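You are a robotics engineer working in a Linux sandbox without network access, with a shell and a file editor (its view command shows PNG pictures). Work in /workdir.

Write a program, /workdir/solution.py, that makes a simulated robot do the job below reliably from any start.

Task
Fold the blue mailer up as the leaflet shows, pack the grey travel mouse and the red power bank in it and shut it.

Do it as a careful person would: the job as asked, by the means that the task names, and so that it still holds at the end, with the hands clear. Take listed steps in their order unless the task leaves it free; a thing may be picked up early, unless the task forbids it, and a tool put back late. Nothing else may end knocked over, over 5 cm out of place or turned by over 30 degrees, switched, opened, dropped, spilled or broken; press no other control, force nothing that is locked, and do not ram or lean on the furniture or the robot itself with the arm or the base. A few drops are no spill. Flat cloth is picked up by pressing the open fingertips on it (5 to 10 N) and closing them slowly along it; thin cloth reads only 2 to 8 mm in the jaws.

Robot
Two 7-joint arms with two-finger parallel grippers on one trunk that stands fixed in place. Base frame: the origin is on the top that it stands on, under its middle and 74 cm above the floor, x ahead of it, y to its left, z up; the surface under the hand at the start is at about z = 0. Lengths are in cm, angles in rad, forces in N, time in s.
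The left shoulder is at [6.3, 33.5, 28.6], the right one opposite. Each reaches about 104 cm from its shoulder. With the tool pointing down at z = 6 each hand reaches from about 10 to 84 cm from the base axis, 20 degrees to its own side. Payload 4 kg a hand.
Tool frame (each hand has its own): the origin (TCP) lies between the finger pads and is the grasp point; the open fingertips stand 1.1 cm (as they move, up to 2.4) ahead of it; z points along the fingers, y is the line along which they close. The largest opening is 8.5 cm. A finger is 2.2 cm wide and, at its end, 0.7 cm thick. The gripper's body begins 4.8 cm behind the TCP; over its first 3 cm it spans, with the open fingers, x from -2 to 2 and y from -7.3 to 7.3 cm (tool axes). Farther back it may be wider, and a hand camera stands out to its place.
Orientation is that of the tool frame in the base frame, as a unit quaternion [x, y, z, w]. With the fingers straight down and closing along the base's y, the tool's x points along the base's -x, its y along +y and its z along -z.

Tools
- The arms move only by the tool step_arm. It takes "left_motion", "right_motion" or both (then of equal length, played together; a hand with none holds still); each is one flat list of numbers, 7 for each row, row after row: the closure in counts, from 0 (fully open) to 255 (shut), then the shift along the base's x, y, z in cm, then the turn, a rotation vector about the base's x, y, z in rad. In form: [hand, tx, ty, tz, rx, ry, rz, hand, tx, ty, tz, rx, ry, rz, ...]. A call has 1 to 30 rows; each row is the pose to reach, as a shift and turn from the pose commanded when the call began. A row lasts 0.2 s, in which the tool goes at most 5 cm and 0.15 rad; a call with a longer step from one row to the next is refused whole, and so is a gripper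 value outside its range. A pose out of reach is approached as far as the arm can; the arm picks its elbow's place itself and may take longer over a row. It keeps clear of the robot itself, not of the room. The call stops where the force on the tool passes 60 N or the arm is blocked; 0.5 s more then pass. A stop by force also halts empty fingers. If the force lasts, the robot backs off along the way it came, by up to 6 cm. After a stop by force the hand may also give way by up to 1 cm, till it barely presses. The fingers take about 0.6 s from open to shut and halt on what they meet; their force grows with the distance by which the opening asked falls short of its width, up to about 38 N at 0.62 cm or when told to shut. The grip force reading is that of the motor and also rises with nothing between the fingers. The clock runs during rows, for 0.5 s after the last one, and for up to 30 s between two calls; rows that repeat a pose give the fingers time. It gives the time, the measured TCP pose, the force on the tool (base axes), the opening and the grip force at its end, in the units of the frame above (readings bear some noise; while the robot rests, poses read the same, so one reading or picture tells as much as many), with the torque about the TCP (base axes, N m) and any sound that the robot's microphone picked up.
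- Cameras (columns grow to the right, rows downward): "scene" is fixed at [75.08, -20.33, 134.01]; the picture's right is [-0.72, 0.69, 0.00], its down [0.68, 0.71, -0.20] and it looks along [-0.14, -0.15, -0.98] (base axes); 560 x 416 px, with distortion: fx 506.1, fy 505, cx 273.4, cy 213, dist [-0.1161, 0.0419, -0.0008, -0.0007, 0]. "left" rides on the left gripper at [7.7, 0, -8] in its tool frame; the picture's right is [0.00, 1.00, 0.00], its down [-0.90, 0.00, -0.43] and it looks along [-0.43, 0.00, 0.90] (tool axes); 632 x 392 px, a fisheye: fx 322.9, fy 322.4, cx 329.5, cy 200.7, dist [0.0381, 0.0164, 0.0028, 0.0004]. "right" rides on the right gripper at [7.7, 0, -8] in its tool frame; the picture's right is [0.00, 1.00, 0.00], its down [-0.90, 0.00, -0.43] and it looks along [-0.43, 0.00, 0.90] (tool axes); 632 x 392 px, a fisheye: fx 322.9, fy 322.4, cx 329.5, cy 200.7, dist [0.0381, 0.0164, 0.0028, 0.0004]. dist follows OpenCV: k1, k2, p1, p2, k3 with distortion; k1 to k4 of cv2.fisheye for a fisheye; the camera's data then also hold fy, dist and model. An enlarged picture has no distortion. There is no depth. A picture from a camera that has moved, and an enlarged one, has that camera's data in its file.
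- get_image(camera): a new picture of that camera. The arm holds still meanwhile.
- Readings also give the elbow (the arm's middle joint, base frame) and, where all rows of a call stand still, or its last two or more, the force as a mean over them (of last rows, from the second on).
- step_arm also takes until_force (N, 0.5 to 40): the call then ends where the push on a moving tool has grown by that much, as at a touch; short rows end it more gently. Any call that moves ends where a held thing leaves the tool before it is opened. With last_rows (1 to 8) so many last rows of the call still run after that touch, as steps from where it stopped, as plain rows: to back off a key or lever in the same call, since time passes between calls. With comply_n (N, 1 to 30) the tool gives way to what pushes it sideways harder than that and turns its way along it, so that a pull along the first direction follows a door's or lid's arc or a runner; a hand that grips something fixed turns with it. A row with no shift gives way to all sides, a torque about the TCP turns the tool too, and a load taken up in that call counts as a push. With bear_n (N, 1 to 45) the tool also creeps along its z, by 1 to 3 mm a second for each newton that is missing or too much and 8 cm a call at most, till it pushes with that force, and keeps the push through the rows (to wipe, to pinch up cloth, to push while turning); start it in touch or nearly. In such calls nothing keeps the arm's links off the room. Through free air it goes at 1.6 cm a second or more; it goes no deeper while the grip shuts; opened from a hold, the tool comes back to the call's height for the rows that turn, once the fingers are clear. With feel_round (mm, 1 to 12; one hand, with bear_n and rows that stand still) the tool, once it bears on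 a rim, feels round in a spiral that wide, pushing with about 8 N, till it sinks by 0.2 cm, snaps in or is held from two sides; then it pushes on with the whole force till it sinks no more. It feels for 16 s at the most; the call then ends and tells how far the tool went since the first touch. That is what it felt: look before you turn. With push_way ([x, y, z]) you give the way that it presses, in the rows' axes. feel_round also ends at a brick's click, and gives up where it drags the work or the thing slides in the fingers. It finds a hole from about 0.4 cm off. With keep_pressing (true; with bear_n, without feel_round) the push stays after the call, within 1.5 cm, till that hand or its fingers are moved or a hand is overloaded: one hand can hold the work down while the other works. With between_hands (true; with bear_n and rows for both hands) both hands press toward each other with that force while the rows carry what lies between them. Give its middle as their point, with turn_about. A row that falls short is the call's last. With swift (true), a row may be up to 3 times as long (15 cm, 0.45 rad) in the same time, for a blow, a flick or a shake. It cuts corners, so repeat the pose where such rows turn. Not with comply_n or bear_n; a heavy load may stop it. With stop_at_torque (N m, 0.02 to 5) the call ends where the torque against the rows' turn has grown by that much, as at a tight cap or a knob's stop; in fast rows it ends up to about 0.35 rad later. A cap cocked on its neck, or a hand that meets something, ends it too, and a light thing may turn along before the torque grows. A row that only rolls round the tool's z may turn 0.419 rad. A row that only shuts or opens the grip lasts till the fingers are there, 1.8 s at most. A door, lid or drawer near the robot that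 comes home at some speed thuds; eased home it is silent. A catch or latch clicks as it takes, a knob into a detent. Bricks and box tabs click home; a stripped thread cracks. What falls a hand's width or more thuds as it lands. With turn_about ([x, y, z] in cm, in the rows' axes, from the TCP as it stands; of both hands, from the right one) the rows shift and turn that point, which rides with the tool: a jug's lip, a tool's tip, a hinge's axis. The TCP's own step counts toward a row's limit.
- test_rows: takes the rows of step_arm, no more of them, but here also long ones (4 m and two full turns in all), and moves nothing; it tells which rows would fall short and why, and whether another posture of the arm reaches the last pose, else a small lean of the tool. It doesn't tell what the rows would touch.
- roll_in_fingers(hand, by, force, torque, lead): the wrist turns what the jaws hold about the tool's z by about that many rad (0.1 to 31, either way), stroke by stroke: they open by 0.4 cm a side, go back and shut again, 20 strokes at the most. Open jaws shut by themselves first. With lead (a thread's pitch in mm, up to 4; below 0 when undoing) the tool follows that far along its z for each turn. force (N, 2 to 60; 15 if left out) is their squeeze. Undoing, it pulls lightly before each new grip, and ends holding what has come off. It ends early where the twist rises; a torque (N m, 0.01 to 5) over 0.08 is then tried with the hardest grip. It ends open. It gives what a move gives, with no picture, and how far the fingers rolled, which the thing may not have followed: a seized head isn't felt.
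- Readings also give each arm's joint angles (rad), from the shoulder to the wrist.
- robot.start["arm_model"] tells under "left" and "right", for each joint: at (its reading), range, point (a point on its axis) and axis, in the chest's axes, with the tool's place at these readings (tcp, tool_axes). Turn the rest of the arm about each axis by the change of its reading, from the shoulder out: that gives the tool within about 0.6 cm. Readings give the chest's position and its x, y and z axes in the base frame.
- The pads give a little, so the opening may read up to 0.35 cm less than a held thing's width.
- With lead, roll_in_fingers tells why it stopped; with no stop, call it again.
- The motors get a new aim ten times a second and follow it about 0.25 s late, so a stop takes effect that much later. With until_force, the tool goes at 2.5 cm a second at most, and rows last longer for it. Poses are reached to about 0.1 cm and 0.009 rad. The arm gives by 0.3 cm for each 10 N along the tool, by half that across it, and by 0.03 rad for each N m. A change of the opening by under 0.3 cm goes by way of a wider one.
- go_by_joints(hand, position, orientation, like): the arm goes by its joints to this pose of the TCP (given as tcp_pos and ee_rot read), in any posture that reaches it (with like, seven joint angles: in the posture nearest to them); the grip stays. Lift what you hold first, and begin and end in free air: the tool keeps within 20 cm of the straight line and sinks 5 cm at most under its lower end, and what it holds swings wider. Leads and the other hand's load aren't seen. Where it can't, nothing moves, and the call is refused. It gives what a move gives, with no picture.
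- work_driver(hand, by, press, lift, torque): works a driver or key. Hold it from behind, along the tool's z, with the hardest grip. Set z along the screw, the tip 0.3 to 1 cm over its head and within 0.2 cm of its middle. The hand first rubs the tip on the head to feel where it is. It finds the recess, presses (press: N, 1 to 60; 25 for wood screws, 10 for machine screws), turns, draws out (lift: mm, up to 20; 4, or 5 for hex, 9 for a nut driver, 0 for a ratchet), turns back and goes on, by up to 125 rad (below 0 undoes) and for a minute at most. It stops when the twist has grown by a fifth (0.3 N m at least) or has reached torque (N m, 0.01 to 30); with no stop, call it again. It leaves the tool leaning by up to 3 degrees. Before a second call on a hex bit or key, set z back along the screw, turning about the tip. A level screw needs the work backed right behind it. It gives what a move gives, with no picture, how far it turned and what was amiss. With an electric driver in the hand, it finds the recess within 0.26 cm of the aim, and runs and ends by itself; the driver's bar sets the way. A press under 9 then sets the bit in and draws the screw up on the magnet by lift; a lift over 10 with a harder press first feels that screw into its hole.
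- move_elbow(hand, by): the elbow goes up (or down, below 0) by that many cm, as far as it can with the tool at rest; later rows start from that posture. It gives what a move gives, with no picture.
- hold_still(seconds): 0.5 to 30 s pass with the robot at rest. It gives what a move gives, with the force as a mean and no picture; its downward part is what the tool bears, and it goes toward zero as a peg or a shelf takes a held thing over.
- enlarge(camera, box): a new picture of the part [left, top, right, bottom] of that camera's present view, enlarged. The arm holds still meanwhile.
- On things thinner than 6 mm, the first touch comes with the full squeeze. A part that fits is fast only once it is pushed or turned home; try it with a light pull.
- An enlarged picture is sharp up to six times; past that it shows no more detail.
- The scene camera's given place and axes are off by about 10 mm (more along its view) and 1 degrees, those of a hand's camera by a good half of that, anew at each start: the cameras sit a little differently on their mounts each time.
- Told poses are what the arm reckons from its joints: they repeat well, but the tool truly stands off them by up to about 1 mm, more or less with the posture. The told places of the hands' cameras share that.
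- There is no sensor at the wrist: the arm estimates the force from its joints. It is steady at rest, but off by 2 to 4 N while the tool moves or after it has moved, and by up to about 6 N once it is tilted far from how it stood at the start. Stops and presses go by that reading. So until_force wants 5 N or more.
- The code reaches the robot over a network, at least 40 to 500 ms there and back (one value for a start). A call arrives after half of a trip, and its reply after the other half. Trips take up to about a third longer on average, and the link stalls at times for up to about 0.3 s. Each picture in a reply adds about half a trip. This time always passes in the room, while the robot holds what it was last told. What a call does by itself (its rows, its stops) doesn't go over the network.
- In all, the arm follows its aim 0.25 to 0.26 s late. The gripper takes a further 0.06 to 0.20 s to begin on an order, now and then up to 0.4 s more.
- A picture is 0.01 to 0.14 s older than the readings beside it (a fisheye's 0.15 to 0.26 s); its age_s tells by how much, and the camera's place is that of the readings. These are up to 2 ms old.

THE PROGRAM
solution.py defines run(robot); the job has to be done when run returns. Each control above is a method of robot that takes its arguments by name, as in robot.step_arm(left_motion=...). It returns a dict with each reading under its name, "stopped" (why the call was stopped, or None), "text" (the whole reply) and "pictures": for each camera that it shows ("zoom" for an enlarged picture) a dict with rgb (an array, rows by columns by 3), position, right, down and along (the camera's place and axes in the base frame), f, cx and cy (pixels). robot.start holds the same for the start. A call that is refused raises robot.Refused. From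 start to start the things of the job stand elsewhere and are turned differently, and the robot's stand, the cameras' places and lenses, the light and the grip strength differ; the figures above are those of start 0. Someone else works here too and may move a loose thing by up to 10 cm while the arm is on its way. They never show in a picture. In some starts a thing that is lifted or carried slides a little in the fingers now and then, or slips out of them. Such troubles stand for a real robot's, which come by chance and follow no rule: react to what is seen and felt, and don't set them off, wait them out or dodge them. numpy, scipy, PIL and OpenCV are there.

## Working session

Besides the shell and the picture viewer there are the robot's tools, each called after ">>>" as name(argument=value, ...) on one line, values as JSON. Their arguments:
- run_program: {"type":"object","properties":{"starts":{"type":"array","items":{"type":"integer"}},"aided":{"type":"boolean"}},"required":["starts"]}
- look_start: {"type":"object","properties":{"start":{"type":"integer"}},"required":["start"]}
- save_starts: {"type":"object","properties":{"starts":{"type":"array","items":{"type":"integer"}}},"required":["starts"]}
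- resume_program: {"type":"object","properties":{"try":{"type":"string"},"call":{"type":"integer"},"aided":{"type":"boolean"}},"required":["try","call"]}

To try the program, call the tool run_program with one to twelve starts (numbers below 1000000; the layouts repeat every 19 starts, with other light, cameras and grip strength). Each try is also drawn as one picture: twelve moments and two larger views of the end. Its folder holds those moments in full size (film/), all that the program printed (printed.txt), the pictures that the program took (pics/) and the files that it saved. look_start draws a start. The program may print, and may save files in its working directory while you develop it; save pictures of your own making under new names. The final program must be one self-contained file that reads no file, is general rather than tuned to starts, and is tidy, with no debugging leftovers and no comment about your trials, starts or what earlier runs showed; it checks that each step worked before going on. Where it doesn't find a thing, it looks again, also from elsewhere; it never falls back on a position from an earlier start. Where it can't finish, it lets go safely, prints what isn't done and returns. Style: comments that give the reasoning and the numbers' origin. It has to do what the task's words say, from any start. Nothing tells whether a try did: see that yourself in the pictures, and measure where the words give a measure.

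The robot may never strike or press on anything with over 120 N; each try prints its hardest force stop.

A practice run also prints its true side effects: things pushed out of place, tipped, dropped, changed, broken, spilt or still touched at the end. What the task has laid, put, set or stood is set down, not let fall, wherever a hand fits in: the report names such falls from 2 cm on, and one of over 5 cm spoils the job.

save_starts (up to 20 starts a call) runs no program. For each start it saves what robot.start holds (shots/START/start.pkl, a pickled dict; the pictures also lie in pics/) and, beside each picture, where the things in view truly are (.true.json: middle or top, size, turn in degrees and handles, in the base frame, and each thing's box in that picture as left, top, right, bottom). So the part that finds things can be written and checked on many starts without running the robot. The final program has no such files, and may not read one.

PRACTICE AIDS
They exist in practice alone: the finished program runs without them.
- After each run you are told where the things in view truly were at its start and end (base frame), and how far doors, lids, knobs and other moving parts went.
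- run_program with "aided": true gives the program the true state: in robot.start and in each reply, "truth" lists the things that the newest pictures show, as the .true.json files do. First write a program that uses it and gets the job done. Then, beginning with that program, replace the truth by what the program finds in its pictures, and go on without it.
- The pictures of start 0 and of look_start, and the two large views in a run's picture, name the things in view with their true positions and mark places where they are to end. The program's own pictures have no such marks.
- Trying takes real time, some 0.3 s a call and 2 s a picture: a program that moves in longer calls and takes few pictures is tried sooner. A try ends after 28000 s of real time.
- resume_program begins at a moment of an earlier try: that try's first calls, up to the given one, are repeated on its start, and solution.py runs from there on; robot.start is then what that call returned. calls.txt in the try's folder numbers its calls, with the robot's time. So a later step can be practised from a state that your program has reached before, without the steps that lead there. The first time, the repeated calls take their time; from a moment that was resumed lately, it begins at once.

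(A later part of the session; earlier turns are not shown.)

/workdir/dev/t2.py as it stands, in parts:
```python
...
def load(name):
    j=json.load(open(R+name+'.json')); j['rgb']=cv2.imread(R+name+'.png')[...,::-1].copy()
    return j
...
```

```bash
cd /workdir; awk '/^STEP call 118/,/^STEP call 166/' runs/056_start7/log.txt | cut -c1-175; echo; awk '/^STEP call 54/,/^STEP call 127/' runs/056_start2/log.txt | grep "M-\?[0-9]\|>>\|STEP" | cut -c1-150; grep -B6 -A1 "^LOOK 44" runs/056_start2/log.txt | cut -c1-150;  grep -B3 -A1 "^LOOK 46" runs/056_start7/log.txt | cut -c1-150; grep -rh heard runs/037*/printed.txt runs/039*/printed.txt | head
```

```text
STEP call 118 t257 elbow -17: rolling the inner wall at the right hand
  119 press_ears:11  |L 9.9,-0.0,7.1 F-1,1,1 g7.7 s14 r56
  120 press_ears:12 fw=66 bw=67 |L 9.8,-0.1,6.4 F-2,0,7 g8.0 s14 r56
  121 press_ears:13 rbe=85 row=31 fw=92 bw=90 |L 9.6,-0.0,4.8 F0,1,12 g2.0 s19 r47
  122 press_ears:15 row=25 |L 9.6,-0.1,4.7 F2,0,21 g2.0 s19 r48
LOOK 125 [[147, 143], [24, 16], [161, 146]] 0.6s err 0.08,0.12 y-0.1 rbe 92/86 lbe 93/85 lfe 84/79 low 37/42
  126 roll_wall:20 low=38 rfe=88 |R -24.9,0.1,5.1 F4,-0,1 g0.0 s6 r14
  127 roll_wall:22 lbe=89 low=85 llw=-3 lfe=89 |R -10.8,0.1,8.3 F1,0,1 g0.0 s3 r25
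  128 roll_wall:28 low=90 lwt=12 liw=11 llw=-8 rbe=88 row=30 M-0.1,-0.1,0.4 y+0 t2 |R -9.7,0.1,7.3 F-4,1,4 g3.2 s3 r31
  129 roll_wall:28 lwt=69 liw=15 llw=-2 |R -8.2,0.1,5.5 F-0,1,6 g5.2 s6 r40
    >> stopped in row 10 (right hand): the held thing left the tool; the commanded pose is now the measured one
  131 roll_wall:28 liw=32 |R -8.0,-0.0,2.0 F-1,1,6 g5.8 s16 r31
  132 roll_wall:33 lwt=76 |R -9.3,-0.0,1.3 F6,0,4 g7.2 s16 r31
  133 roll_wall:35 lwt=92 liw=57 |R -9.3,-0.1,-0.4 F5,1,14 g7.2 s15 r30
  134 roll_wall:38  |R -8.9,0.0,1.7 F9,0,4 g5.9 s16 r31
  135 roll_wall:39  M-0.3,-0.1,0.2 y+1 t0 |L 9.4,0.1,4.6 F-3,-1,12 g2.0 s19 r48
  136 roll_wall:40  M-0.4,-0.1,0.2 y+1 t0 |R -9.4,-0.1,-0.5 F1,1,15 g7.3 s15 r30
  137 roll_wall:41 lwt=84 liw=41 M-0.9,-0.1,1.5 y+1 t8 |R -8.8,0.0,8.0 F1,1,-0 g2.7 s17 r33
  138 roll_wall:46 low=51 lwt=54 liw=32 M-0.9,-0.2,1.9 y+1 t11 |R -13.0,-2.9,15.9 F1,-0,1 g2.4 s15 r47
  139 roll_wall:47 rfe=84 rbe=83 lfe=79 M-0.7,0.0,0.2 y+0 t0 |L 10.2,0.4,15.6 F-2,-1,0 g1.8 s19 r33
  140 settle:2 lbe=85 M-0.7,0.0,0.2 y+0 t0 |L 19.0,-3.1,22.0 F-1,-0,1 g4.0 s8 r49 |R -19.0,-3.0,21.9 F2,0,-0 g4.0 s17 r25
LOOK 143 [[159, 151], [187, 127], [170, 123]] 1.1s err 0.05,0.06 y-0.1 fw 102/92 bw 75/91 rbe 87/83 rfe 90/84 lbe 92/85 lwt 42/54 liw 44/32
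STEP call 143 t313 elbow -17: rolling the inner wall at the right hand
  144 press_ears:11 fw=74 bw=75 |L 9.8,-0.0,6.1 F-0,0,0 g3.0 s17 r50
  145 press_ears:12 fw=82 bw=82 M-0.1,-0.4,0.2 y-1 t0 |L 9.7,-0.1,5.3 F-1,-1,6 g3.2 s17 r51
  146 press_ears:13 row=25 fw=90 bw=90 M-0.1,-0.4,0.2 y-1 t0 |L 9.7,0.1,4.7 F2,1,10 g2.0 s19 r47
  147 press_ears:15 row=10 M-0.1,-0.4,0.2 y-1 t0 |L 9.6,-0.0,4.3 F1,0,18 g2.3 s19 r48
LOOK 150 [[119, 117], [22, 13], [125, 120]] 0.7s err 0.08,0.07 y-0.6 rbe 91/83 rfe 95/86 lbe 92/85 liw 45/32
  151 roll_wall:20 low=48 |R -25.0,0.0,4.9 F3,1,1 g0.0 s15 r10
  152 roll_wall:25 lbe=89 low=83 lfe=89 |R -8.5,0.0,8.2 F-1,-1,-1 g8.0 s11 r32
  153 roll_wall:28 low=88 lwt=61 |R -8.3,-0.0,5.1 F1,-0,1 g4.8 s13 r40
  154 roll_wall:28 lwt=76 liw=69 rfe=87 row=13 |R -8.1,-0.0,1.8 F-1,-0,5 g4.2 s22 r31
  155 roll_wall:33 lwt=70 liw=111 |R -9.6,-0.1,1.4 F2,-1,8 g1.0 s21 r30
  156 roll_wall:35 lwt=72 liw=108 |R -9.6,-0.2,0.3 F0,1,30 g1.0 s21 r30
  157 roll_wall:38  M-0.2,0.0,0.6 y-0 t3 |R -9.6,0.1,1.3 F1,1,-5 g1.0 s22 r30
  158 roll_wall:39 row=16 M-0.2,0.0,0.7 y-0 t3 |L 9.7,0.5,4.3 F-2,-2,12 g2.2 s19 r48
  159 roll_wall:40 lwt=76 liw=105 |R -9.6,-0.1,0.3 F-0,8,32 g0.9 s21 r30
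  160 roll_wall:41  M-0.1,0.0,0.3 y-0 t1 |R -8.8,0.1,8.0 F2,-0,-1 g2.5 s22 r33
  161 roll_wall:46 rwt=1 M-0.1,0.0,0.3 y-0 t1 |R -13.1,-3.0,16.0 F1,1,-0 g2.5 s22 r47
  162 roll_wall:47 rfe=84 |L 10.0,0.4,15.7 F-1,-0,-0 g1.9 s20 r31
  163 settle:2 row=20 |L 19.0,-3.0,22.0 F-2,0,1 g4.0 s9 r51 |R -19.0,-3.0,22.0 F1,1,-0 g4.0 s22 r23
LOOK 166 [[180, 166], [185, 126], [183, 142]] 0.5s err 0.13,0.08 y-1.0 rbe 87/82 rfe 94/84 low 95/90 lwt 37/76 liw 45/103
STEP call 166 t355 elbow -15: raising the outer wall at the left hand

STEP call 54 t113 elbow -12: turning the mailer to the arms
  56 carry:2 bw=72 fw=54 M0.2,-0.1,1.4 y-0 t12 |L 3.6,-7.4,5.7 F-1,-1,-1 g0.3 s37 r59
  57 carry:5 bw=68 M0.2,-0.1,1.4 y+0 t11 |L 3.6,-7.3,5.7 F-1,-1,-0 g0.3 s50 r39
  58 turn_to_arms:3 fw=66 M0.3,0.0,0.2 y+0 t0 |L 3.7,-7.3,3.3 F-1,0,2 g0.3 s50 r40
  59 release_front:1  M0.3,0.0,0.2 y+0 t0 |L 8.7,-11.7,13.2 F-1,-1,-2 g4.0 s50 r31
  60 settle:2  M0.3,0.0,0.2 y+0 t0 |L 19.1,-3.0,22.0 F-1,2,-1 g4.0 s22 r48 |R -18.9,-3.0,22.0 F0,1,-2 g4.0 s11 r28
STEP call 63 t132 elbow -8: folding the ears at the right hand
  67 fold_ears:14 bw=64 lbe=166 M-0.1,0.1,0.2 y+2 t0 |R -6.2,4.7,2.7 F0,-0,2 g0.0 s6 r35
  68 fold_ears:15 lbe=85 M-0.1,0.1,0.2 y+2 t0 |R -21.9,0.0,9.0 F1,-0,-1 g0.0 s10 r27
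  69 fold_ears:13  M-0.1,0.1,0.2 y+2 t0 |R -13.4,-10.0,1.9 F-1,-1,-2 g0.0 s8 r34
STEP call 76 t166 elbow -12: folding the ears at the left hand
  77 fold_ears:5  M0.1,0.3,0.2 y+0 t0 |R -3.9,-0.5,3.8 F-2,0,-0 g4.0 s-6 r36 |L 22.1,-0.1,13.1 F-1,0,-0 g0.0 s46 r26
  78 fold_ears:6  M0.1,0.3,0.2 y+0 t0 |R -3.9,-0.6,0.7 F1,3,19 g4.2 s-7 r36
    >> stopped in row 3 (right hand): the held thing left the tool; the commanded pose is now the measured one
STEP call 90 t203 elbow -11: raising the outer wall at the left hand
    >> right hand out of reach, approached as far as the arm can: row 1
  94 raise_flap:5 fw=58 low=3 M-0.1,0.0,1.6 y+0 t6 |R -3.9,-7.6,4.2 F0,1,-2 g0.3 s-13 r25
  95 raise_flap:6  M-0.0,0.0,1.6 y+0 t6 |L 20.8,0.0,1.1 F0,-1,-1 g0.0 s53 r26
STEP call 104 t234 elbow -12: raising the outer wall at the right hand
    >> left hand out of reach, approached as far as the arm can: row 12 (row 12: joint 4 at its end (1 is at the shoulder); short by 0.5 cm and 0.035 
  107 raise_flap:5 fw=53 M-1.7,4.0,0.2 y+1 t0 |L 3.9,-7.6,4.2 F-1,0,0 g0.0 s55 r34
  108 raise_flap:6  M-1.6,4.0,0.2 y+2 t0 |R -20.7,0.1,1.0 F-2,1,-1 g0.0 s1 r38
  109 raise_flap:7  M-1.6,4.0,0.2 y+2 t0 |L 3.5,-7.6,2.4 F0,-1,-1 g0.0 s53 r26
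  110 raise_flap:8 lfe=88 M-1.6,4.0,0.2 y+2 t0 |R -9.9,0.1,7.8 F-3,3,14 g0.0 s-6 r31
  111 raise_flap:9 lfe=81 M-1.6,4.0,0.2 y+2 t0 |R -24.9,0.1,4.9 F0,1,-1 g0.0 s-2 r16
  112 raise_flap:10  M-1.6,4.0,0.2 y+2 t0 |R -25.9,0.1,16.9 F-1,3,-0 g0.0 s1 r18 |L 3.5,-7.6,2.9 F-1,1,1 g0.0 s53 r26
  113 release_front:1 fw=58 M-1.5,4.1,0.2 y+2 t0 |L 8.5,-12.8,12.4 F-1,1,-0 g4.0 s69 r-0
  114 settle:2  M-1.5,4.1,0.2 y+2 t0 |L 19.0,-3.0,21.9 F0,1,-1 g4.0 s24 r49 |R -18.9,-2.9,21.9 F1,1,0 g4.0 s3 r31
STEP call 118 t268 elbow -20: turning the mailer to the arms
  120 carry:2 fw=47 M0.1,-0.0,1.4 y-0 t12 |L 3.5,-7.6,5.4 F-1,-0,-1 g0.3 s16 r39
  121 carry:5  M-0.0,-0.0,1.4 y+0 t12 |L 3.5,-7.6,5.5 F0,1,-1 g0.3 s16 r26
    >> left hand out of reach, approached as far as the arm can: row 7 (row 7: joint 4 at its end (1 is at the shoulder); short by 1.1 cm and 0.0 rad)
STEP call 127 t285 elbow -12: raising the outer wall at the right hand
  36 fold_back:13  M0.2,-0.2,7.1 y-1 t6 |R -4.9,25.5,5.7 F-1,-2,-2 g0.0 s9 r12
  37 fold_back:14 bw=4 l=3 fw=102 M0.2,-0.2,1.2 y-1 t11 |L 3.5,-5.9,3.7 F0,-1,0 g0.3 s8 r40
  38 release_front:1 fw=70 M0.9,1.2,1.4 y+1 t12 |L 10.4,-5.6,13.4 F-0,-0,-1 g4.0 s12 r31
  39 fold_back:19  M0.9,1.2,1.4 y+1 t12 |L 14.8,-0.0,5.1 F-1,-1,-1 g8.5 s5 r7
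  40 fold_back:20 bw=9 l=6 row=4 rwt=5 M1.0,0.8,2.2 y+2 t9 |L 14.7,-0.1,1.1 F3,-1,18 g8.6 s5 r8
  41 fold_back:21 bw=100 row=-0 rwt=2 fw=65 M0.8,0.6,0.2 y+2 t0 |R -4.4,2.2,19.5 F1,1,-2 g0.0 s-1 r8
LOOK 44 [[153, 76], [37, 10], [99, 32]] 0.9s NOT SEEN
  45 fold_back:27 bw=124 l=1 M0.8,0.6,0.2 y+2 t0 |R -3.9,4.2,5.1 F2,2,2 g0.0 s4 r41
  41 fold_back:19  M0.7,1.2,1.4 y+0 t12 |L 14.7,0.1,5.1 F-1,4,0 g8.5 s23 r8
  42 fold_back:20 l=8 row=4 rwt=4 bw=11 M0.6,0.9,1.6 y+2 t6 |L 14.6,0.0,1.1 F3,2,22 g8.6 s24 r9
  43 fold_back:21 row=-0 bw=101 M0.6,0.8,0.2 y+2 t0 |R -4.5,2.1,19.3 F2,2,1 g0.0 s-2 r9
LOOK 46 [[115, 104], [37, 10], [79, 33]] 0.7s NOT SEEN
  47 fold_back:27 l=1 rbe=-3 bw=126 M0.6,0.8,0.2 y+2 t0 |R -4.0,4.1,5.0 F1,1,6 g0.0 s3 r42
  >> heard: click, click
  >> heard: click, click
  >> heard: click, click
```

```bash
cd /workdir; awk '/^STEP call 104/,/^STEP call 140/' runs/056_start2/log.txt | sed -n '1,6p;24,30p' | cut -c1-170; sed -n 105,108p runs/056_start2/calls.txt; python3 - <<'EOF'
import pickle
s=pickle.load(open('/workdir/shots/2/start.pkl','rb')); print(s['arm_model']['left']['range'])
EOF
python3 - <<'EOF'
import cv2,numpy as np
ims=[cv2.imread('/workdir/runs/056_start2/snap_%03d.png'%k)[:,520:] for k in (105,106,107)]
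cv2.imwrite('/workdir/pics/s.png',np.vstack(ims)); 
EOF
```

```text
STEP call 104 t234 elbow -12: raising the outer wall at the right hand
  105 raise_flap:3  |R -26.0,0.0,1.1 F-0,2,-1 g0.0 s2 r31
    >> left hand out of reach, approached as far as the arm can: row 12 (row 12: joint 4 at its end (1 is at the shoulder); short by 0.5 cm and 0.035 rad)
  106 pinch_front:6  |L 9.7,-13.5,14.3 F-0,-0,0 g4.0 s69 r-0
  107 raise_flap:5 fw=53 M-1.7,4.0,0.2 y+1 t0 |L 3.9,-7.6,4.2 F-1,0,0 g0.0 s55 r34
  108 raise_flap:6  M-1.6,4.0,0.2 y+2 t0 |R -20.7,0.1,1.0 F-2,1,-1 g0.0 s1 r38
  128 raise_flap:3  |R -25.9,0.0,1.0 F-0,0,0 g0.0 s0 r32
    >> left hand out of reach, approached as far as the arm can: row 12 (row 12: joint 4 at its end (1 is at the shoulder); short by 0.8 cm and 0.052 rad)
  129 pinch_front:6  |L 9.8,-13.7,14.1 F-1,-0,-2 g4.0 s37 r1
  130 raise_flap:5 rwt=1 fw=53 M-1.7,4.0,0.2 y+2 t0 |L 3.9,-7.7,4.4 F-1,1,-0 g0.0 s13 r34
  131 raise_flap:6  M-1.7,4.0,0.2 y+2 t0 |R -20.8,0.1,1.1 F-0,-0,-1 g0.0 s0 r38
  132 raise_flap:7  M-1.7,4.0,0.2 y+2 t0 |L 3.6,-7.6,2.5 F1,1,0 g0.0 s11 r26
  133 raise_flap:8 lfe=87 M-1.7,4.0,0.2 y+2 t0 |R -9.9,0.1,7.8 F-1,4,12 g0.0 s-7 r31
105 238.3 s step_arm
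106 242.3 s step_arm
107 247.0 s step_arm
108 248.5 s step_arm
[[-3.05433, 3.05433], [-2.19911, 2.19911], [-3.05433, 3.05433], [0.03491, 2.53073], [-3.05433, 3.05433], [-2.04204, 2.04204], [-3.05433, 3.05433]]
```

```bash
cd /workdir; cat mk.sh; wc -l src/*.py dev/hook.py; cat src/c_hands.py src/f_fold.py
```

```text
# usage: [S=runs/NNN_startK/mark_123] [TRUST=1] [STOP=word] sh mk.sh [final]
if [ "$1" = final ]; then cat src/*.py > solution.py; else
{ cat src/*.py; if [ -n "$S" ]; then echo "STATE = '$(base64 -w0 $S.pkl)'"; else echo "STATE = None"; fi; echo "LIMIT = ${LIMIT:-35}; TRUST = ${TRUST:-0}; STOP = '$STOP'"; cat dev/hook.py; } > solution.py; fi; python3 -m py_compile solution.py
  161 src/a_geom.py
  102 src/b_arm.py
  130 src/c_hands.py
  238 src/d_eyes.py
   70 src/e_sight.py
  460 src/f_fold.py
  293 src/g_pack.py
   79 src/h_job.py
  149 dev/hook.py
 1682 total
class Hands:
    """Moves the hands. A pose is (fingertips' middle, tool axes, opening), given in `frame`."""

    def __init__(self, robot):
        self.robot, self.now, self.frame = robot, robot.start, Frame()
        self.arms = {s: Arm(robot.start, HAND[s]) for s in ENDS}
        # step_arm takes shifts from the pose last commanded, so that pose is kept track of.
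        self.aim = {s: self.measured(s) for s in ENDS}
        self.gap = {s: min(FULL, self.opening(s)) for s in ENDS}
        self.clicks = 0

    def measured(self, s):
        return vec(*self.now[HAND[s] + '_tcp_pos']), Rotation.from_quat(self.now[HAND[s] + '_ee_rot']).as_matrix()

    def opening(self, s):
        return self.now[HAND[s] + '_finger_gap']

    def joints(self, s):
        return vec(*self.now[HAND[s] + '_joint angles'])

    def force(self, s):
        return vec(*self.now[HAND[s] + '_contact_force']) @ self.frame.axes

    def pose(self, s, measured=False):
        tcp, axes = self.measured(s) if measured else self.aim[s]
        return self.frame.inward(tcp + axes[:, 2] * tip_ahead(self.gap[s])), self.frame.axes.T @ axes, self.gap[s]

    def tcp(self, pose):
        """The TCP's place and axes in the base frame for a pose."""
        axes = self.frame.axes @ pose[1]
        return self.frame.outward(pose[0]) - axes[:, 2] * tip_ahead(pose[2]), axes

    def balls(self):
        return np.vstack([self.arms[s].balls(self.joints(s), min(FULL, self.opening(s))) for s in ENDS])

    def call(self, control, **arguments):
        try:
            self.now = getattr(self.robot, control)(**arguments)
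        except self.robot.Refused as refusal:
            raise Trouble(f'{control} was refused: {refusal}') from refusal
        self.clicks += sum(line.count('click') for line in self.now['text'].splitlines()
                           if line.startswith('heard'))
        return self.now['stopped']

    def rows(self, s, way, step, turn):
        """A way cut into rows of at most `step` cm and `turn` rad."""
        rows, (tip, axes, gap) = [], self.pose(s)
        for next_tip, next_axes, next_gap in way:
            shift, swing = vec(*next_tip) - tip, turn_between(axes, next_axes)
            count = math.ceil(max(np.linalg.norm(shift) / step, np.linalg.norm(swing) / turn,
                                  abs(next_gap - gap) / 2.5, 0.5) - 1e-6)
            rows += [(tip + shift * t, Rotation.from_rotvec(swing * t).as_matrix() @ axes,
                      gap + (next_gap - gap) * t) for t in np.arange(1, count + 1) / count]
            tip, axes, gap = rows[-1]
        return rows

    def move(self, ways, step=3.0, turn=0.12, carrying=False, **options):
        """Lead one or both hands along their ways. True if a touch (until_force) ended the move."""
        if -1 in ways:
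            self.keep_elbow_up()
        rows = {s: self.rows(s, way, step, turn) for s, way in ways.items()}
        slides = 0
        while any(rows.values()):
            count, motions = min(30, max(map(len, rows.values()))), {}
            for s in rows:
                part = (rows[s] + (rows[s][-1:] or [self.pose(s)]) * count)[:count]
                (from_tcp, from_axes), motion = self.aim[s], []
                for pose in part:
                    tcp, axes = self.aim[s] = self.tcp(pose)
                    motion += [round(255 * (1 - pose[2] / FULL)), *(tcp - from_tcp), *turn_between(from_axes, axes)]
                motions[HAND[s] + '_motion'], self.gap[s] = [float(x) for x in motion], part[-1][2]
            stopped = self.call('step_arm', **motions, **options)
            for s in ENDS:
                if stopped or (s in rows and ('bear_n' in options or self.astray(s))):
                    self.aim[s] = self.measured(s)
            if not stopped:
                rows = {s: rows[s][count:] for s in rows}
                continue
            row = re.search(r'row (\d+)', stopped)
            done = min(count, int(row.group(1)) if row else count) - 1
            for s in rows:
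                self.gap[s] = rows[s][min(done, len(rows[s]) - 1)][2] if rows[s] else self.gap[s]
            if 'left the tool' in stopped and not carrying and slides < 3:
                # Card that slides off a finger counts as a lost load; that does no harm.
                slides += 1
                rows = {s: self.rows(s, rows[s][done:] or rows[s][-1:], step, turn) for s in rows}
            elif 'until_force' in options and not re.search('blocked|limit|left the tool', stopped):
                return True
            else:
                raise Trouble(stopped.split(';')[0])
        return False

    def astray(self, s):
        """Whether a hand is farther from its aim than its give (0.03 cm a newton) explains.

        The robot's own aim has then changed too: a row fell short, or a press had been kept up.
        """
        (tcp, axes), (aim, aim_axes) = self.measured(s), self.aim[s]
        load = np.linalg.norm(self.force(s))
        return (np.linalg.norm(tcp - aim) > 0.3 + 0.06 * load
                or np.linalg.norm(turn_between(axes, aim_axes)) > 0.03 + 0.006 * load)

    def keep_elbow_up(self):
        """The right elbow tends to swing out behind, toward the partition at the table's back."""
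        arm = self.arms[-1]
        if math.degrees(arm.swivel(arm.forward(self.joints(-1))[2])) < -22:
            self.call('move_elbow', hand=HAND[-1], by=6)

    def travel(self, s, pose, swivel=0):
        """Go to a pose in free air and take the elbow-up posture there, as rows let it drift."""
        arm, (tcp, axes) = self.arms[s], self.tcp(pose)
        angles = arm.posture(tcp, axes, swivel)
        if angles is None or arm.room(angles) < 0:
            raise Trouble(f'the {HAND[s]} arm has no posture for the pose wanted')
        stopped = self.call('go_by_joints', hand=HAND[s], position=tcp.tolist(), like=angles.tolist(),
                            orientation=Rotation.from_matrix(axes).as_quat().tolist())
        self.aim[s] = self.measured(s)
        if stopped:
            self.aim[-s] = self.measured(-s)
            raise Trouble(stopped.split(';')[0])

    def settle(self, poses):
        """Lead the hands to poses in free air; an arm whose posture has drifted gets a fresh one."""
        self.move({s: [pose] for s, pose in poses.items()}, step=4, turn=0.14)
        for s, pose in poses.items():
            angles = self.arms[s].posture(*self.tcp(pose), 0)
            if angles is not None and np.abs(angles - self.joints(s)).max() > math.radians(45):
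                self.travel(s, pose)


# ------------------------------------------------------------------------------- folding

# Creases spring back to about half of the angle that they were bent to, so each is overbent.
# With the wall in the way of its ears, 148 degrees is as far as a long wall goes.
WALL_OVERBEND, EAR_OVERBEND, TUCK_OVERBEND = 148, 165, 110

# Places for the work, as x along the table's edge, y in from it, and heading against it. Both
# arms reach them with room in their joints. In the first, the right hand gets under the lid
# from the side. In the second, the mailer's ends face the two arms.
BACK_FOLD_PLACE, WORK_PLACE = (-47, 11, -12), (-48, 15.5, -40)


def outer_face(fold, name, x, y, axes):
    """The pose in which shut fingertips (2.2 by 1.4 cm) touch a panel's outer face."""
    normal = placed(fold)[name][0][:, 2]
    depth = CARD / 2 + 1.1 * abs(normal @ axes[:, 0]) + 0.7 * abs(normal @ axes[:, 1])
    return spot(fold, name, x, y) - normal * depth, axes, 0


def pushing(name, angle, x, y, axes):
    """The same for a panel that hangs on the floor and stands at `angle`."""
    return outer_face({name: angle}, name, x, y, axes)


def backed(pose, distance, gap=None):
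    """A pose drawn back along its fingers, maybe with another opening."""
    return pose[0] - distance * pose[1][:, 2], pose[1], pose[2] if gap is None else gap


def raised(pose, height):
    return pose[0] + Z * height, pose[1], pose[2]


class Folder:
    """The steps of the leaflet. Each begins and ends with both hands clear of the mailer."""

    def __init__(self, robot):
        self.hands = Hands(robot)
        self.eyes = Eyes(robot, self.hands)
        self.move = self.hands.move
        self.box = self.table = None
        self.fold = dict.fromkeys(CREASES, 0.0)
        self.latched, self.work_place = set(), WORK_PLACE

    # ---- looking

    def place(self, box):
        self.box = self.hands.frame = box

    def on_table(self, x, y, heading):
        return Frame(self.table.outward((x, y, 0)), self.table.yaw + heading)

    def lies_at(self, x, y, heading):
        wanted = self.on_table(x, y, heading)
        return np.linalg.norm(self.box.origin - wanted.origin) < 3.5 and abs(wrapped(self.box.yaw - wanted.yaw)) < 8

    def vantage(self, s):
        """Where a hand waits, with its camera on the mailer."""
        if self.fold['wall', 1] > 25:
            return vec(s * 19, -3, 22), leaning(32, s * X, -Y), 4
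        if s > 0:
            return vec(20, -2, 22), leaning(35, X, -X), 4
        return vec(-5, 14, 25), leaning(15, Y, -Y), 4

    def rolled_vantage(self, s, roll):
        """The vantage pose, with the camera rolled from the side away from the arm's shoulder."""
        tip, axes, _ = self.vantage(s)
        away = (tip - self.box.inward(self.hands.arms[s].shoulder)) * (1, 1, 0)
        return tip, pointing(axes[:, 2], rot(Z, roll) @ away), FULL

    def look(self, expected=None, stand_back=True):
        """Measure the mailer; `expected` holds the angles that the last step should have left.

        Without `stand_back` the hands stay at their work, and may hide too much for a measure.
        """
        expected = expected or {}
        self.fold.update(expected)
        for s in self.latched:
            self.fold.update({**UPRIGHT, ('ear', s, 1): 90, ('ear', s, -1): 90,
                              ('outer', s): 90, ('top', s): 90, ('inner', s): 90})
        known = [name for name in CREASES for s in self.latched
                 if name in UPRIGHT or name[:2] in (('ear', s), ('outer', s), ('top', s), ('inner', s))]
        for attempt in range(3 if stand_back else 1):
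            if stand_back:
                self.hands.settle({s: backed(self.vantage(s), 5 * attempt) for s in ENDS})
            views = self.eyes.all_views(self.box.outward((0, 4, 4)))
            seen = self.eyes.read_mailer(views, self.box, self.fold, set(expected) - set(known), known)
            if seen:
                self.place(seen[0])
                self.fold = seen[1]
                return
        if stand_back:
            raise Trouble('the mailer is not to be made out in the pictures')

    def survey(self):
        """Find the blank and the table's edge, and true up the cameras on the blank's outline."""
        eyes, outline = self.eyes, self.eyes.outline
        spread = np.r_[10, 10, 10, np.zeros(len(CREASES))]
        views = [eyes.view(camera, picture) for camera, picture in self.hands.now.get('pictures', {}).items()]
        views = views or [eyes.take(camera) for camera in eyes.fixes]
        state = outline.find_blank(views)
        state, tally = outline.fit(views, state, spread, eyes.fixes, calibrate=True)
        if tally[:, 1].sum() < 100:
            raise Trouble('the flat mailer is not to be seen')
        self.place(Frame(state[:2], state[2]))
        # Only views rolled against each other tell a camera's own offset from the blank's place.
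        for s in ENDS:
            self.hands.travel(s, self.rolled_vantage(s, -55))
        near = eyes.all_views(self.box.outward((0, 8, 0)), 40)
        self.move({s: [self.rolled_vantage(s, 35)] for s in ENDS}, turn=0.14)
        near += eyes.all_views(self.box.outward((0, 8, 0)), 40)
        state, tally = outline.fit(near, state, spread, eyes.fixes, calibrate=True)
        if np.any(tally[:, 1] + 10 < 0.75 * tally[:, 0]):
            raise Trouble('the views of the flat mailer disagree')
        self.place(Frame(state[:2], state[2]))
        self.table = find_table_edge(near, self.box)
        if self.table is None:
            raise Trouble("the table's edge is not to be seen")
        return near + views[:1]

    # ---- holding

    def pinch_front(self, s, lean=25):
        """Take the front wall between the fingers of hand s; gives the grip's pose."""
        fold = {('wall', -1): self.fold['wall', -1]}
        wall = placed(fold)['wall', -1][0]
        grip = (spot(fold, ('wall', -1), s * 3.5, -9.25),
                pointing(wall @ rot(Z, s * lean) @ Y, wall @ (-s * X)), 0)
        self.move({s: [backed(grip, 14, 4), backed(grip, 0, 4), grip, grip]})
        if self.hands.opening(s) < 0.12:
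            raise Trouble('the fingers missed the front wall')
        return grip

    def release_front(self, s, grip):
        self.move({s: [backed(grip, 0, 4), backed(grip, 0, 4), backed(grip, 12, 4)]})

    def carry(self, pose, place):
        """Bring the mailer, which the left hand holds in `pose`, over a new place."""
        self.move({1: [pose]}, step=1, carrying=True)
        self.place(self.on_table(*place))
        try:
            self.move({1: [pose]}, step=1.5, turn=0.05, carrying=True)
            if self.hands.opening(1) < 0.12:
                raise Trouble('the mailer slipped out of the fingers')
        except Trouble:
            # It lies under the hand, wherever that has got to.
            tcp, axes = self.hands.measured(1)
            yaw = bearing((axes @ pose[1].T)[:, 0])
            self.place(Frame(tcp + axes[:, 2] * tip_ahead(0) - rot(Z, yaw) @ pose[0], yaw))
            raise

    def hold_end(self, s):
        """Hand s pinches its rolled wall. It leans to the front, out of the lid wing's way."""
        grip = (vec(s * 9.5, -2.5, 3), leaning(20, -Y, -Y), 0)
        beside = (vec(s * 16, -5, 14), leaning(20, s * X - Y, -Y), 3.5)
        self.move({s: [beside, backed(grip, 6, 3.5), backed(grip, 0, 3.5), grip, grip, backed(grip, -0.4)]})
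        if self.hands.opening(s) < 0.5:
            raise Trouble('the fingers missed the end wall')
        return [grip, backed(grip, 0, 3), backed(grip, 0, 3), backed(grip, 6, 3), beside]

    def overbend(self, s, name, x, y, axes):
        """Bend a long wall to WALL_OVERBEND. The arm gives under the load, so it is asked for more."""
        def felt():
            tip, held, _ = self.hands.pose(s, measured=True)
< truncated lines 309-350 >
... (tip, axes, _) in touch.items():
                ways[s].append((start.inward(there.outward(tip)), start.axes.T @ there.axes @ axes, 0))
        self.move(ways, step=1.5)
        self.place(end)
        self.move({s: [raised(behind[s], 1), raised(behind[s], 10)] for s in ENDS})
        self.look()

    def fold_front(self):
        """The right hand holds the floor down; the left comes up under the front wall."""
        wall = ('wall', -1)
        hold = (vec(3, 3.5, -0.1), leaning(30, Y, -Y), FULL)
        low, high = (pointing(-vec(0.67, -0.74 * sin(deg), 0.74 * cos(deg)), -X) for deg in (42, 30))
        self.move({-1: [raised(hold, 4)], 1: [(vec(7, -17, 13), high, 0)]})
        self.move({-1: [hold]}, step=0.5)
        self.move({1: [(vec(5, -16, -3), low, 0)]})
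        self.move({1: [(vec(5, y, z), low, 0) for y, z in ((-11.3, -2.9), (-11, 0), (-10.3, 1.5), (-9, 2.8), (-7, 3.8))]
                   + [pushing(wall, angle, 5, -10.6, high) for angle in (100, 120, 140)]}, step=0.7)
        self.overbend(1, wall, 5, -10.6, high)
        self.move({1: [pushing(wall, angle, 5, -10.6, high) for angle in range(140, 59, -20)]
                   + [(vec(5, -13, 4), low, 0)]}, step=1.5)
        self.move({-1: [raised(hold, 12)], 1: [(vec(8, -14, 14), high, 0)]})
        self.look({wall: 80})

    def fold_back(self):
        """The left hand lifts the blank by its front wall, so that the right gets under the lid."""
        wall, hinge = ('wall', 1), vec(0, -WALL_Y, 0)
        level = leaning(80, rot(Z, 5) @ -X, -Y)
        grip = self.pinch_front(1, lean=35)

        def tipped(angle, height):
            return raised(swung(grip, hinge, X, angle), height)

        # The folded crease is soft: the grip turns by 55 degrees before the lid's end comes up.
        # 6.5 cm up, the blank passes over whatever lies flat on the table.
        self.carry(tipped(55, 6.5), BACK_FOLD_PLACE)
        self.move({-1: [(vec(-13, 25.5, 22), leaning(35, -X, -Y), 0), (vec(-12, 25.5, 10), leaning(65, -X, -Y), 0)]})
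        self.move({-1: [(vec(-11, 25.5, 5.7), level, 0), (vec(-5, 25.5, 5.7), level, 0)]})
        self.move({1: [tipped(*how) for how in ((45, 3), (30, 1.5), (10, 0.5), (-13, 0))]}, step=0.7)
        self.release_front(1, tipped(-13, 0))
        # Then it holds the right side flap down, which the lid doesn't sweep over.
        hold = (vec(14.7, 0, 0.1), leaning(50, X, -X), FULL)
        above = (vec(17, -1, 14), leaning(40, X, -X), FULL)
        self.move({1: [above, raised(hold, 5)]})
        self.move({1: [hold]}, step=0.5)
        self.move({-1: [pushing(wall, angle, -5, 25.5, level) for angle in (30, 45, 60)]
                   + [pushing(wall, angle, -4.5, 25.5, leaning(lean, -X, -Y))
                      for angle, lean in ((75, 75), (90, 70), (105, 65))]}, step=1.5)
        self.look({wall: 100}, stand_back=False)
        # The finger slides down to the wall itself, or the lid's crease would bend instead.
        steep = leaning(55, rot(Z, -30) @ -X, rot(Z, -30) @ -Y)
        self.move({-1: [pushing(wall, 118, -4, 24, steep), pushing(wall, 122, -4, 11, steep)]}, step=1.5)
        self.move({-1: [pushing(wall, angle, -4, 11, steep) for angle in (130, 140)]}, step=0.7)
        self.overbend(-1, wall, -4, 11, steep)
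        self.move({-1: [pushing(wall, 140, -4, 11, steep), pushing(wall, 122, -4, 11, steep),
                        pushing(wall, 110, -6, 16, steep), (vec(-14, 11, 12), steep, 0),
                        (vec(-22, 9, 14), steep, 0)]}, step=1.5)
        self.move({1: [raised(hold, 5), above]})
        self.look({wall: 72})

    def turn_to_arms(self):
        grip = self.pinch_front(1)
        self.carry(raised(grip, 2.5), self.work_place)
        self.move({1: [grip]}, step=1)
        self.release_front(1, grip)
        self.look()

    # ---- step 3: the ears

    def fold_ears(self, s):
        """Hand s sweeps its two ears round, nearly flat onto their walls; the other holds the floor."""
        hold = (vec(-s * 4, -0.5, -0.2), leaning(28, -s * X, s * X), 4)
        above = (vec(-s * 12, -0.5, 14), hold[1], 4)
        axes = leaning(50, s * X, -Y)
        self.move({-s: [above, raised(hold, 4)], s: [(vec(s * 22, 0, 13), axes, 0)]})
        self.move({-s: [hold]}, step=0.7)
        for e in (1, -1):
            ear = ('ear', s, e)

            def at(angle):
                return outer_face({('wall', e): self.fold['wall', e], ear: angle}, ear, s * 13.2, e * 7.8, axes)

            self.move({s: [(vec(s * x, e * y, z), axes, 0) for x, y, z in ((19, 3, 9), (18, 10, 7), (13.5, 10, 2))]})
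            self.move({s: [at(angle) for angle in range(0, EAR_OVERBEND + 1, 15)]}, step=1)
            self.move({s: [at(140), at(115), at(90), (vec(s * 15, e * 3, 3), axes, 0),
                           (vec(s * 22, 0, 9), axes, 0)]}, step=1.5)
        self.move({-s: [raised(hold, 1.7), above]}, step=2)
        self.look({('ear', s, 1): 83, ('ear', s, -1): 83})

    # ---- step 4: the outer walls

    @staticmethod
    def raising(s, angles):
        """Poses that push a side flap up. The fingers stay near its end till it is steep: lower
        down, its end would catch on the knuckle and bend the inner wall the wrong way."""
        return [pushing(('outer', s), angle, s * np.interp(angle, (65, 78, 86, 92), (20.5, 19, 18, 17)), 0,
                        leaning(min(70, 25 + 1.5 * angle), s * X, -Y)) for angle in angles]

    def raise_flap(self, s):
        """The other hand tips the mailer by its front wall, so that hand s gets under its flap."""
        axes = leaning(50, s * X, -Y)
        self.move({s: [(vec(s * 26, 0, 16), axes, 0), (vec(s * 26, 0, 1.2), axes, 0)]})
        grip, far = self.pinch_front(-s), vec(-s * END_X, 0, 0)
        self.move({-s: [swung(grip, far, Y, -s * 3), swung(raised(grip, 0.7), far, Y, -s * 6)]}, step=1)
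        self.move({s: [(vec(s * 20.8, 0, 1.2), axes, 0)]}, step=1.5)
        self.move({-s: [raised(grip, -0.5)]}, step=0.7)
        self.move({s: self.raising(s, (18, 30, 45, 65, 78, 86, 92))}, step=1)
        self.move({s: self.raising(s, (78, 65, 45, 28)) + [(vec(s * 25, 0, 5), leaning(65, s * X, -Y), 0)]}, step=1.5)
        self.move({s: [(vec(s * 26, 0, 17), axes, 0)], -s: [grip]})
        self.release_front(-s, grip)
        self.look({('outer', s): 42})

    # ---- step 5: the inner walls

    def press_ears(self, s):
        """Hand s presses its two ears down. That stands both long walls up, and pins the mailer.

        An ear meets the floor with its wall at 92 degrees, where the back wall's top edge would be
        in the way of the wall that is rolled. So the hand ends tilted, its back finger 0.5 cm higher.
        """
        def on_ears(wall, depth):
            _, y, z = spot({('wall', 1): wall, ('ear', 1, 1): 90}, ('ear', 1, 1), 13.6, 10.93)
            return vec(s * 9.8, 0, z - depth), leaning(np.interp(wall, (78, 92), (0, 9)), -Y, -s * X), 2 * (y - 0.7)

        wall = float(np.clip((self.fold['wall', 1] + self.fold['wall', -1]) / 2, 60, 85))
        self.move({s: [on_ears(wall, -11), on_ears(wall, -3), on_ears(wall, -0.6)]}, step=2)
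        self.move({s: [on_ears(wall, -0.6)] * 6}, bear_n=10)
        self.move({s: [on_ears(angle, np.interp(angle, (78, 92), (0.3, 0.6)))
                       for angle in (*np.linspace(wall, 92, 5)[1:], 92)]}, step=0.5)
        self.move({s: [self.hands.pose(s)] * 6}, bear_n=20, keep_pressing=True)
        self.look(UPRIGHT, stand_back=False)
        return [on_ears(92, -6), on_ears(92, -12)]

    def roll_wall(self, s):
        """Hand s stands its flap up and rolls the inner wall over the ears till the tabs click in."""
        def rolling(top, inner, out, lean):
            # One finger keeps the outer wall upright; the other pushes the inner wall, `out` cm
            # from its crease. Starting near the crease makes the top's crease give first.
            fold = {('outer', s): 90, ('top', s): top, ('inner', s): inner}
            finger = spot(fold, ('inner', s), s * (INNER_X + out), 0, 0)
            gap = max(1.2, (10.05 - s * finger[0]) / cos(lean))
            return finger + gap / 2 * vec(s * cos(lean), 0, -sin(lean)), leaning(lean, s * X, -Y), gap

        def spanning(outer):
            finger = spot({('outer', s): outer}, ('outer', s), s * (END_X + 4.7), 0, -0.3)
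            return finger + 4 * vec(-s * cos(60), 0, sin(60)), leaning(60, s * X, -Y), 8

        def astride(height, gap):
            return vec(s * (10.05 - max(gap, 1) / 2), 0, height), leaning(0, X, -Y), gap

        let_go = self.hold_end(-s) if -s in self.latched else self.press_ears(-s)
        parts = [((5, 0, 1.8, 72), (30, 0, 1.8, 65)), ((60, 0, 2, 55), (85, 5, 2.8, 40)),
                 ((95, 20, 3.3, 20), (95, 35, 4, 5), (95, 52, 5.6, 0))]
        self.move({s: [(vec(s * 26, 0, 17), leaning(50, s * X, -Y), 0), (vec(s * 25, 0, 5), leaning(65, s * X, -Y), 0)]})
        if self.fold['top', s] + self.fold['inner', s] < 45:
            self.move({s: self.raising(s, (25, 45, 65, 78, 86))}, step=1)
        else:
            # An inner wall that is bent already is taken between the open fingers.
            self.move({s: [raised(spanning(15), 1.5)] + [spanning(angle) for angle in (30, 45, 60, 75, 88)]}, step=1)
            parts[:2] = [((85, 5, 2.8, 40),)]
        for part in parts:
            self.move({s: [rolling(*how) for how in part]}, step=0.5)
            if self.hands.force(s)[2] > 25:
                raise Trouble('the inner wall jammed')
        # Squeezed by the tips, deep down, the tabs slide along the floor; a drag then seats them.
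        clicks = self.hands.clicks
        self.move({s: [astride(1.3, gap) for gap in (3.5, 3, 2.5, 2, 1.5, 1, 0, 0, 0)]})
        if self.hands.clicks < clicks + 2:
            self.move({s: [astride(-0.9, 0)]}, step=0.3)
        if self.hands.clicks == clicks and -s not in self.latched:
            # The back wall may still be in the way: the other hand eases off, and the drag is repeated.
            self.move({s: [astride(1.6, 0)]}, step=1)
            self.move({-s: [raised(self.hands.pose(-s, measured=True), 0.6)]})
            self.move({s: [astride(-0.9, 0)]}, step=0.3)
        self.move({s: [astride(1, 0), astride(1, 2.5), astride(1, 2.5), astride(8, 2.5)]})
        if self.hands.clicks > clicks:
            self.move({s: [astride(8, 0), astride(8, 0), astride(WALL_TOP + 0.4, 0)]})
            self.move({s: [astride(WALL_TOP - 0.8, 0)]}, step=0.3)
            self.latched.add(s)
        self.move({s: [astride(9, self.hands.gap[s]), (vec(s * 13, -3, 16), leaning(10, s * X, -Y), 2.5)]})
        self.move({-s: let_go})
        self.look({} if s in self.latched else {('outer', s): 60, ('top', s): 45, ('inner', s): 45})

    # ---- step 6: the lid's flaps

    def crease_tuck(self):
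        """The left hand pinches the tuck flap from the side and turns it over."""
        def grip(angle, gap=0):
            fold = {**UPRIGHT, 'tuck': angle}
            flap = placed(fold)['tuck'][0]
            return spot(fold, 'tuck', 5.0, 26.3), pointing(flap @ rot(Z, 8) @ -X, flap @ -Y), gap

        let_go, now = self.hold_end(-1), max(0.0, self.fold['tuck'])
        self.move({1: [backed(grip(now, 4), 15)]})
        self.move({1: [grip(now, 4), grip(now), grip(now)]})
        self.move({1: [grip(angle) for angle in np.linspace(now, TUCK_OVERBEND, 12)]}, step=1)
        self.move({1: [grip(angle) for angle in (95, 80, 65, 55)]
                   + [grip(55, 3), grip(55, 3), backed(grip(55, 3), 15)]}, step=2)
        self.move({-1: let_go})
        self.look({'tuck': 55})

    def crease_wing(self, s):
        """One open finger of hand s sweeps the wing round while the other backs the lid; then both
        press it flat. Let back slowly, it stays square to the lid."""
        wing, axes = ('wing', s), leaning(68, s * X, Z)

        def sweeping(angle, out=3.8):
            finger = spot({**UPRIGHT, wing: angle}, wing, s * (WING_X + out), 17.4, 0) + Y * 0.7 * max(0, cos(angle))
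            gap = max(WALL_Y + CARD / 2 - finger[1], 0 if angle > 90 else 4.2)
            return finger + vec(s * 0.4 * sin(angle), gap / 2, 0), axes, gap

        let_go, (tip, _, gap) = self.hold_end(-s), sweeping(0)
        self.move({s: [(vec(s * 19, 3, 15), axes, gap), (vec(s * 17, 10, 13), axes, gap), (tip + 1.5 * Y, axes, gap)]})
        self.move({s: [sweeping(angle) for angle in range(0, 166, 15)]}, step=0.7)
        self.move({s: [(sweeping(180)[0] * (1, 0, 1) + Y * 5.8, axes, 0)] * 4})
        self.move({s: [sweeping(angle, 4.2) for angle in (165, 150, 135, 120, 110, 100, 95, 90, 85, 80)]}, step=0.5)
        tip, _, gap = sweeping(80)
        self.move({s: [backed((tip - 0.5 * Y, axes, gap + 1), 12)]})
        self.move({-s: let_go})
        self.look({wing: 90})

    # ---- step 7: the lid

    def shut_lid(self):
        """A fingertip of the right hand leads the tuck flap in behind the front wall, and the lid
        and its wings follow. The left hand stands behind the box, so that it can't slide away."""
        def leading(lid, tuck, lean=0, gap=6.5, behind=0.0):
            # At first the flap meets the fingertip's outer edge, later its pad's, 0.7 cm farther in.
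            edge = 0.7 if lid + tuck < 90 else 0
            finger = spot({**UPRIGHT, 'lid': lid, 'tuck': tuck}, 'tuck', 0, TUCK_Y + 2.9 + edge, 0)
            finger += Y * (behind + edge)
            return finger + vec(0, cos(lean), sin(lean)) * gap / 2, leaning(lean, -Y, -X), gap

        def pressing(lid, gap, lean=0):
            finger = spot({**UPRIGHT, 'lid': lid}, 'lid', 0, TUCK_Y - 5, 0)
            return finger - vec(0, cos(lean), sin(lean)) * gap / 2, leaning(lean, -Y, -X), gap

        # Leaning like this, both fingertips are level with the back wall and the lid clears the hand.
        axes = pointing(vec(-0.54, -0.54, -0.64), vec(-0.35, 0.84, -0.41))
        stop = [(vec(14, 8, 30), axes, 5), (vec(10, 14, 25), axes, 5), (vec(0, 11, 3.6), axes, 5), (vec(0, 7.2, 3.6), axes, 5)]
        self.hands.travel(1, stop[0], 30)
        self.move({1: stop[1:]})
        lid = max(0.0, self.fold['lid'])
        start = leading(lid, min(45, self.fold['tuck']))
        self.move({-1: [(vec(-16, 2, 27), start[1], start[2]), raised(start, 4), raised(start, 0.5)]})
        self.move({-1: [leading(max(lid, angle), tuck) for angle, tuck
                        in ((0, 50), (0, 65), (5, 75), (12, 78), (20, 82), (33, 92))]}, step=0.7)
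        self.move({-1: [leading(43, 105, 5, 6, 0.3)]
                   + [leading(lid, tuck, 10, 5.5, 0.7) for lid, tuck in ((52, 122), (60, 118), (67, 113))]
                   + [pressing(70, 5.2, 8), pressing(73, 6.5), pressing(80, 7), pressing(86, 7)]}, step=0.5)
        self.move({-1: [pressing(96, 7)]}, step=0.3)
        self.move({-1: [raised(pressing(90, 7), 6)]}, step=1)
        self.move({1: [stop[2], stop[1]], -1: [(vec(-12, -2, 22), start[1], 7)]})
        self.look({'lid': 90, 'tuck': 90})
```

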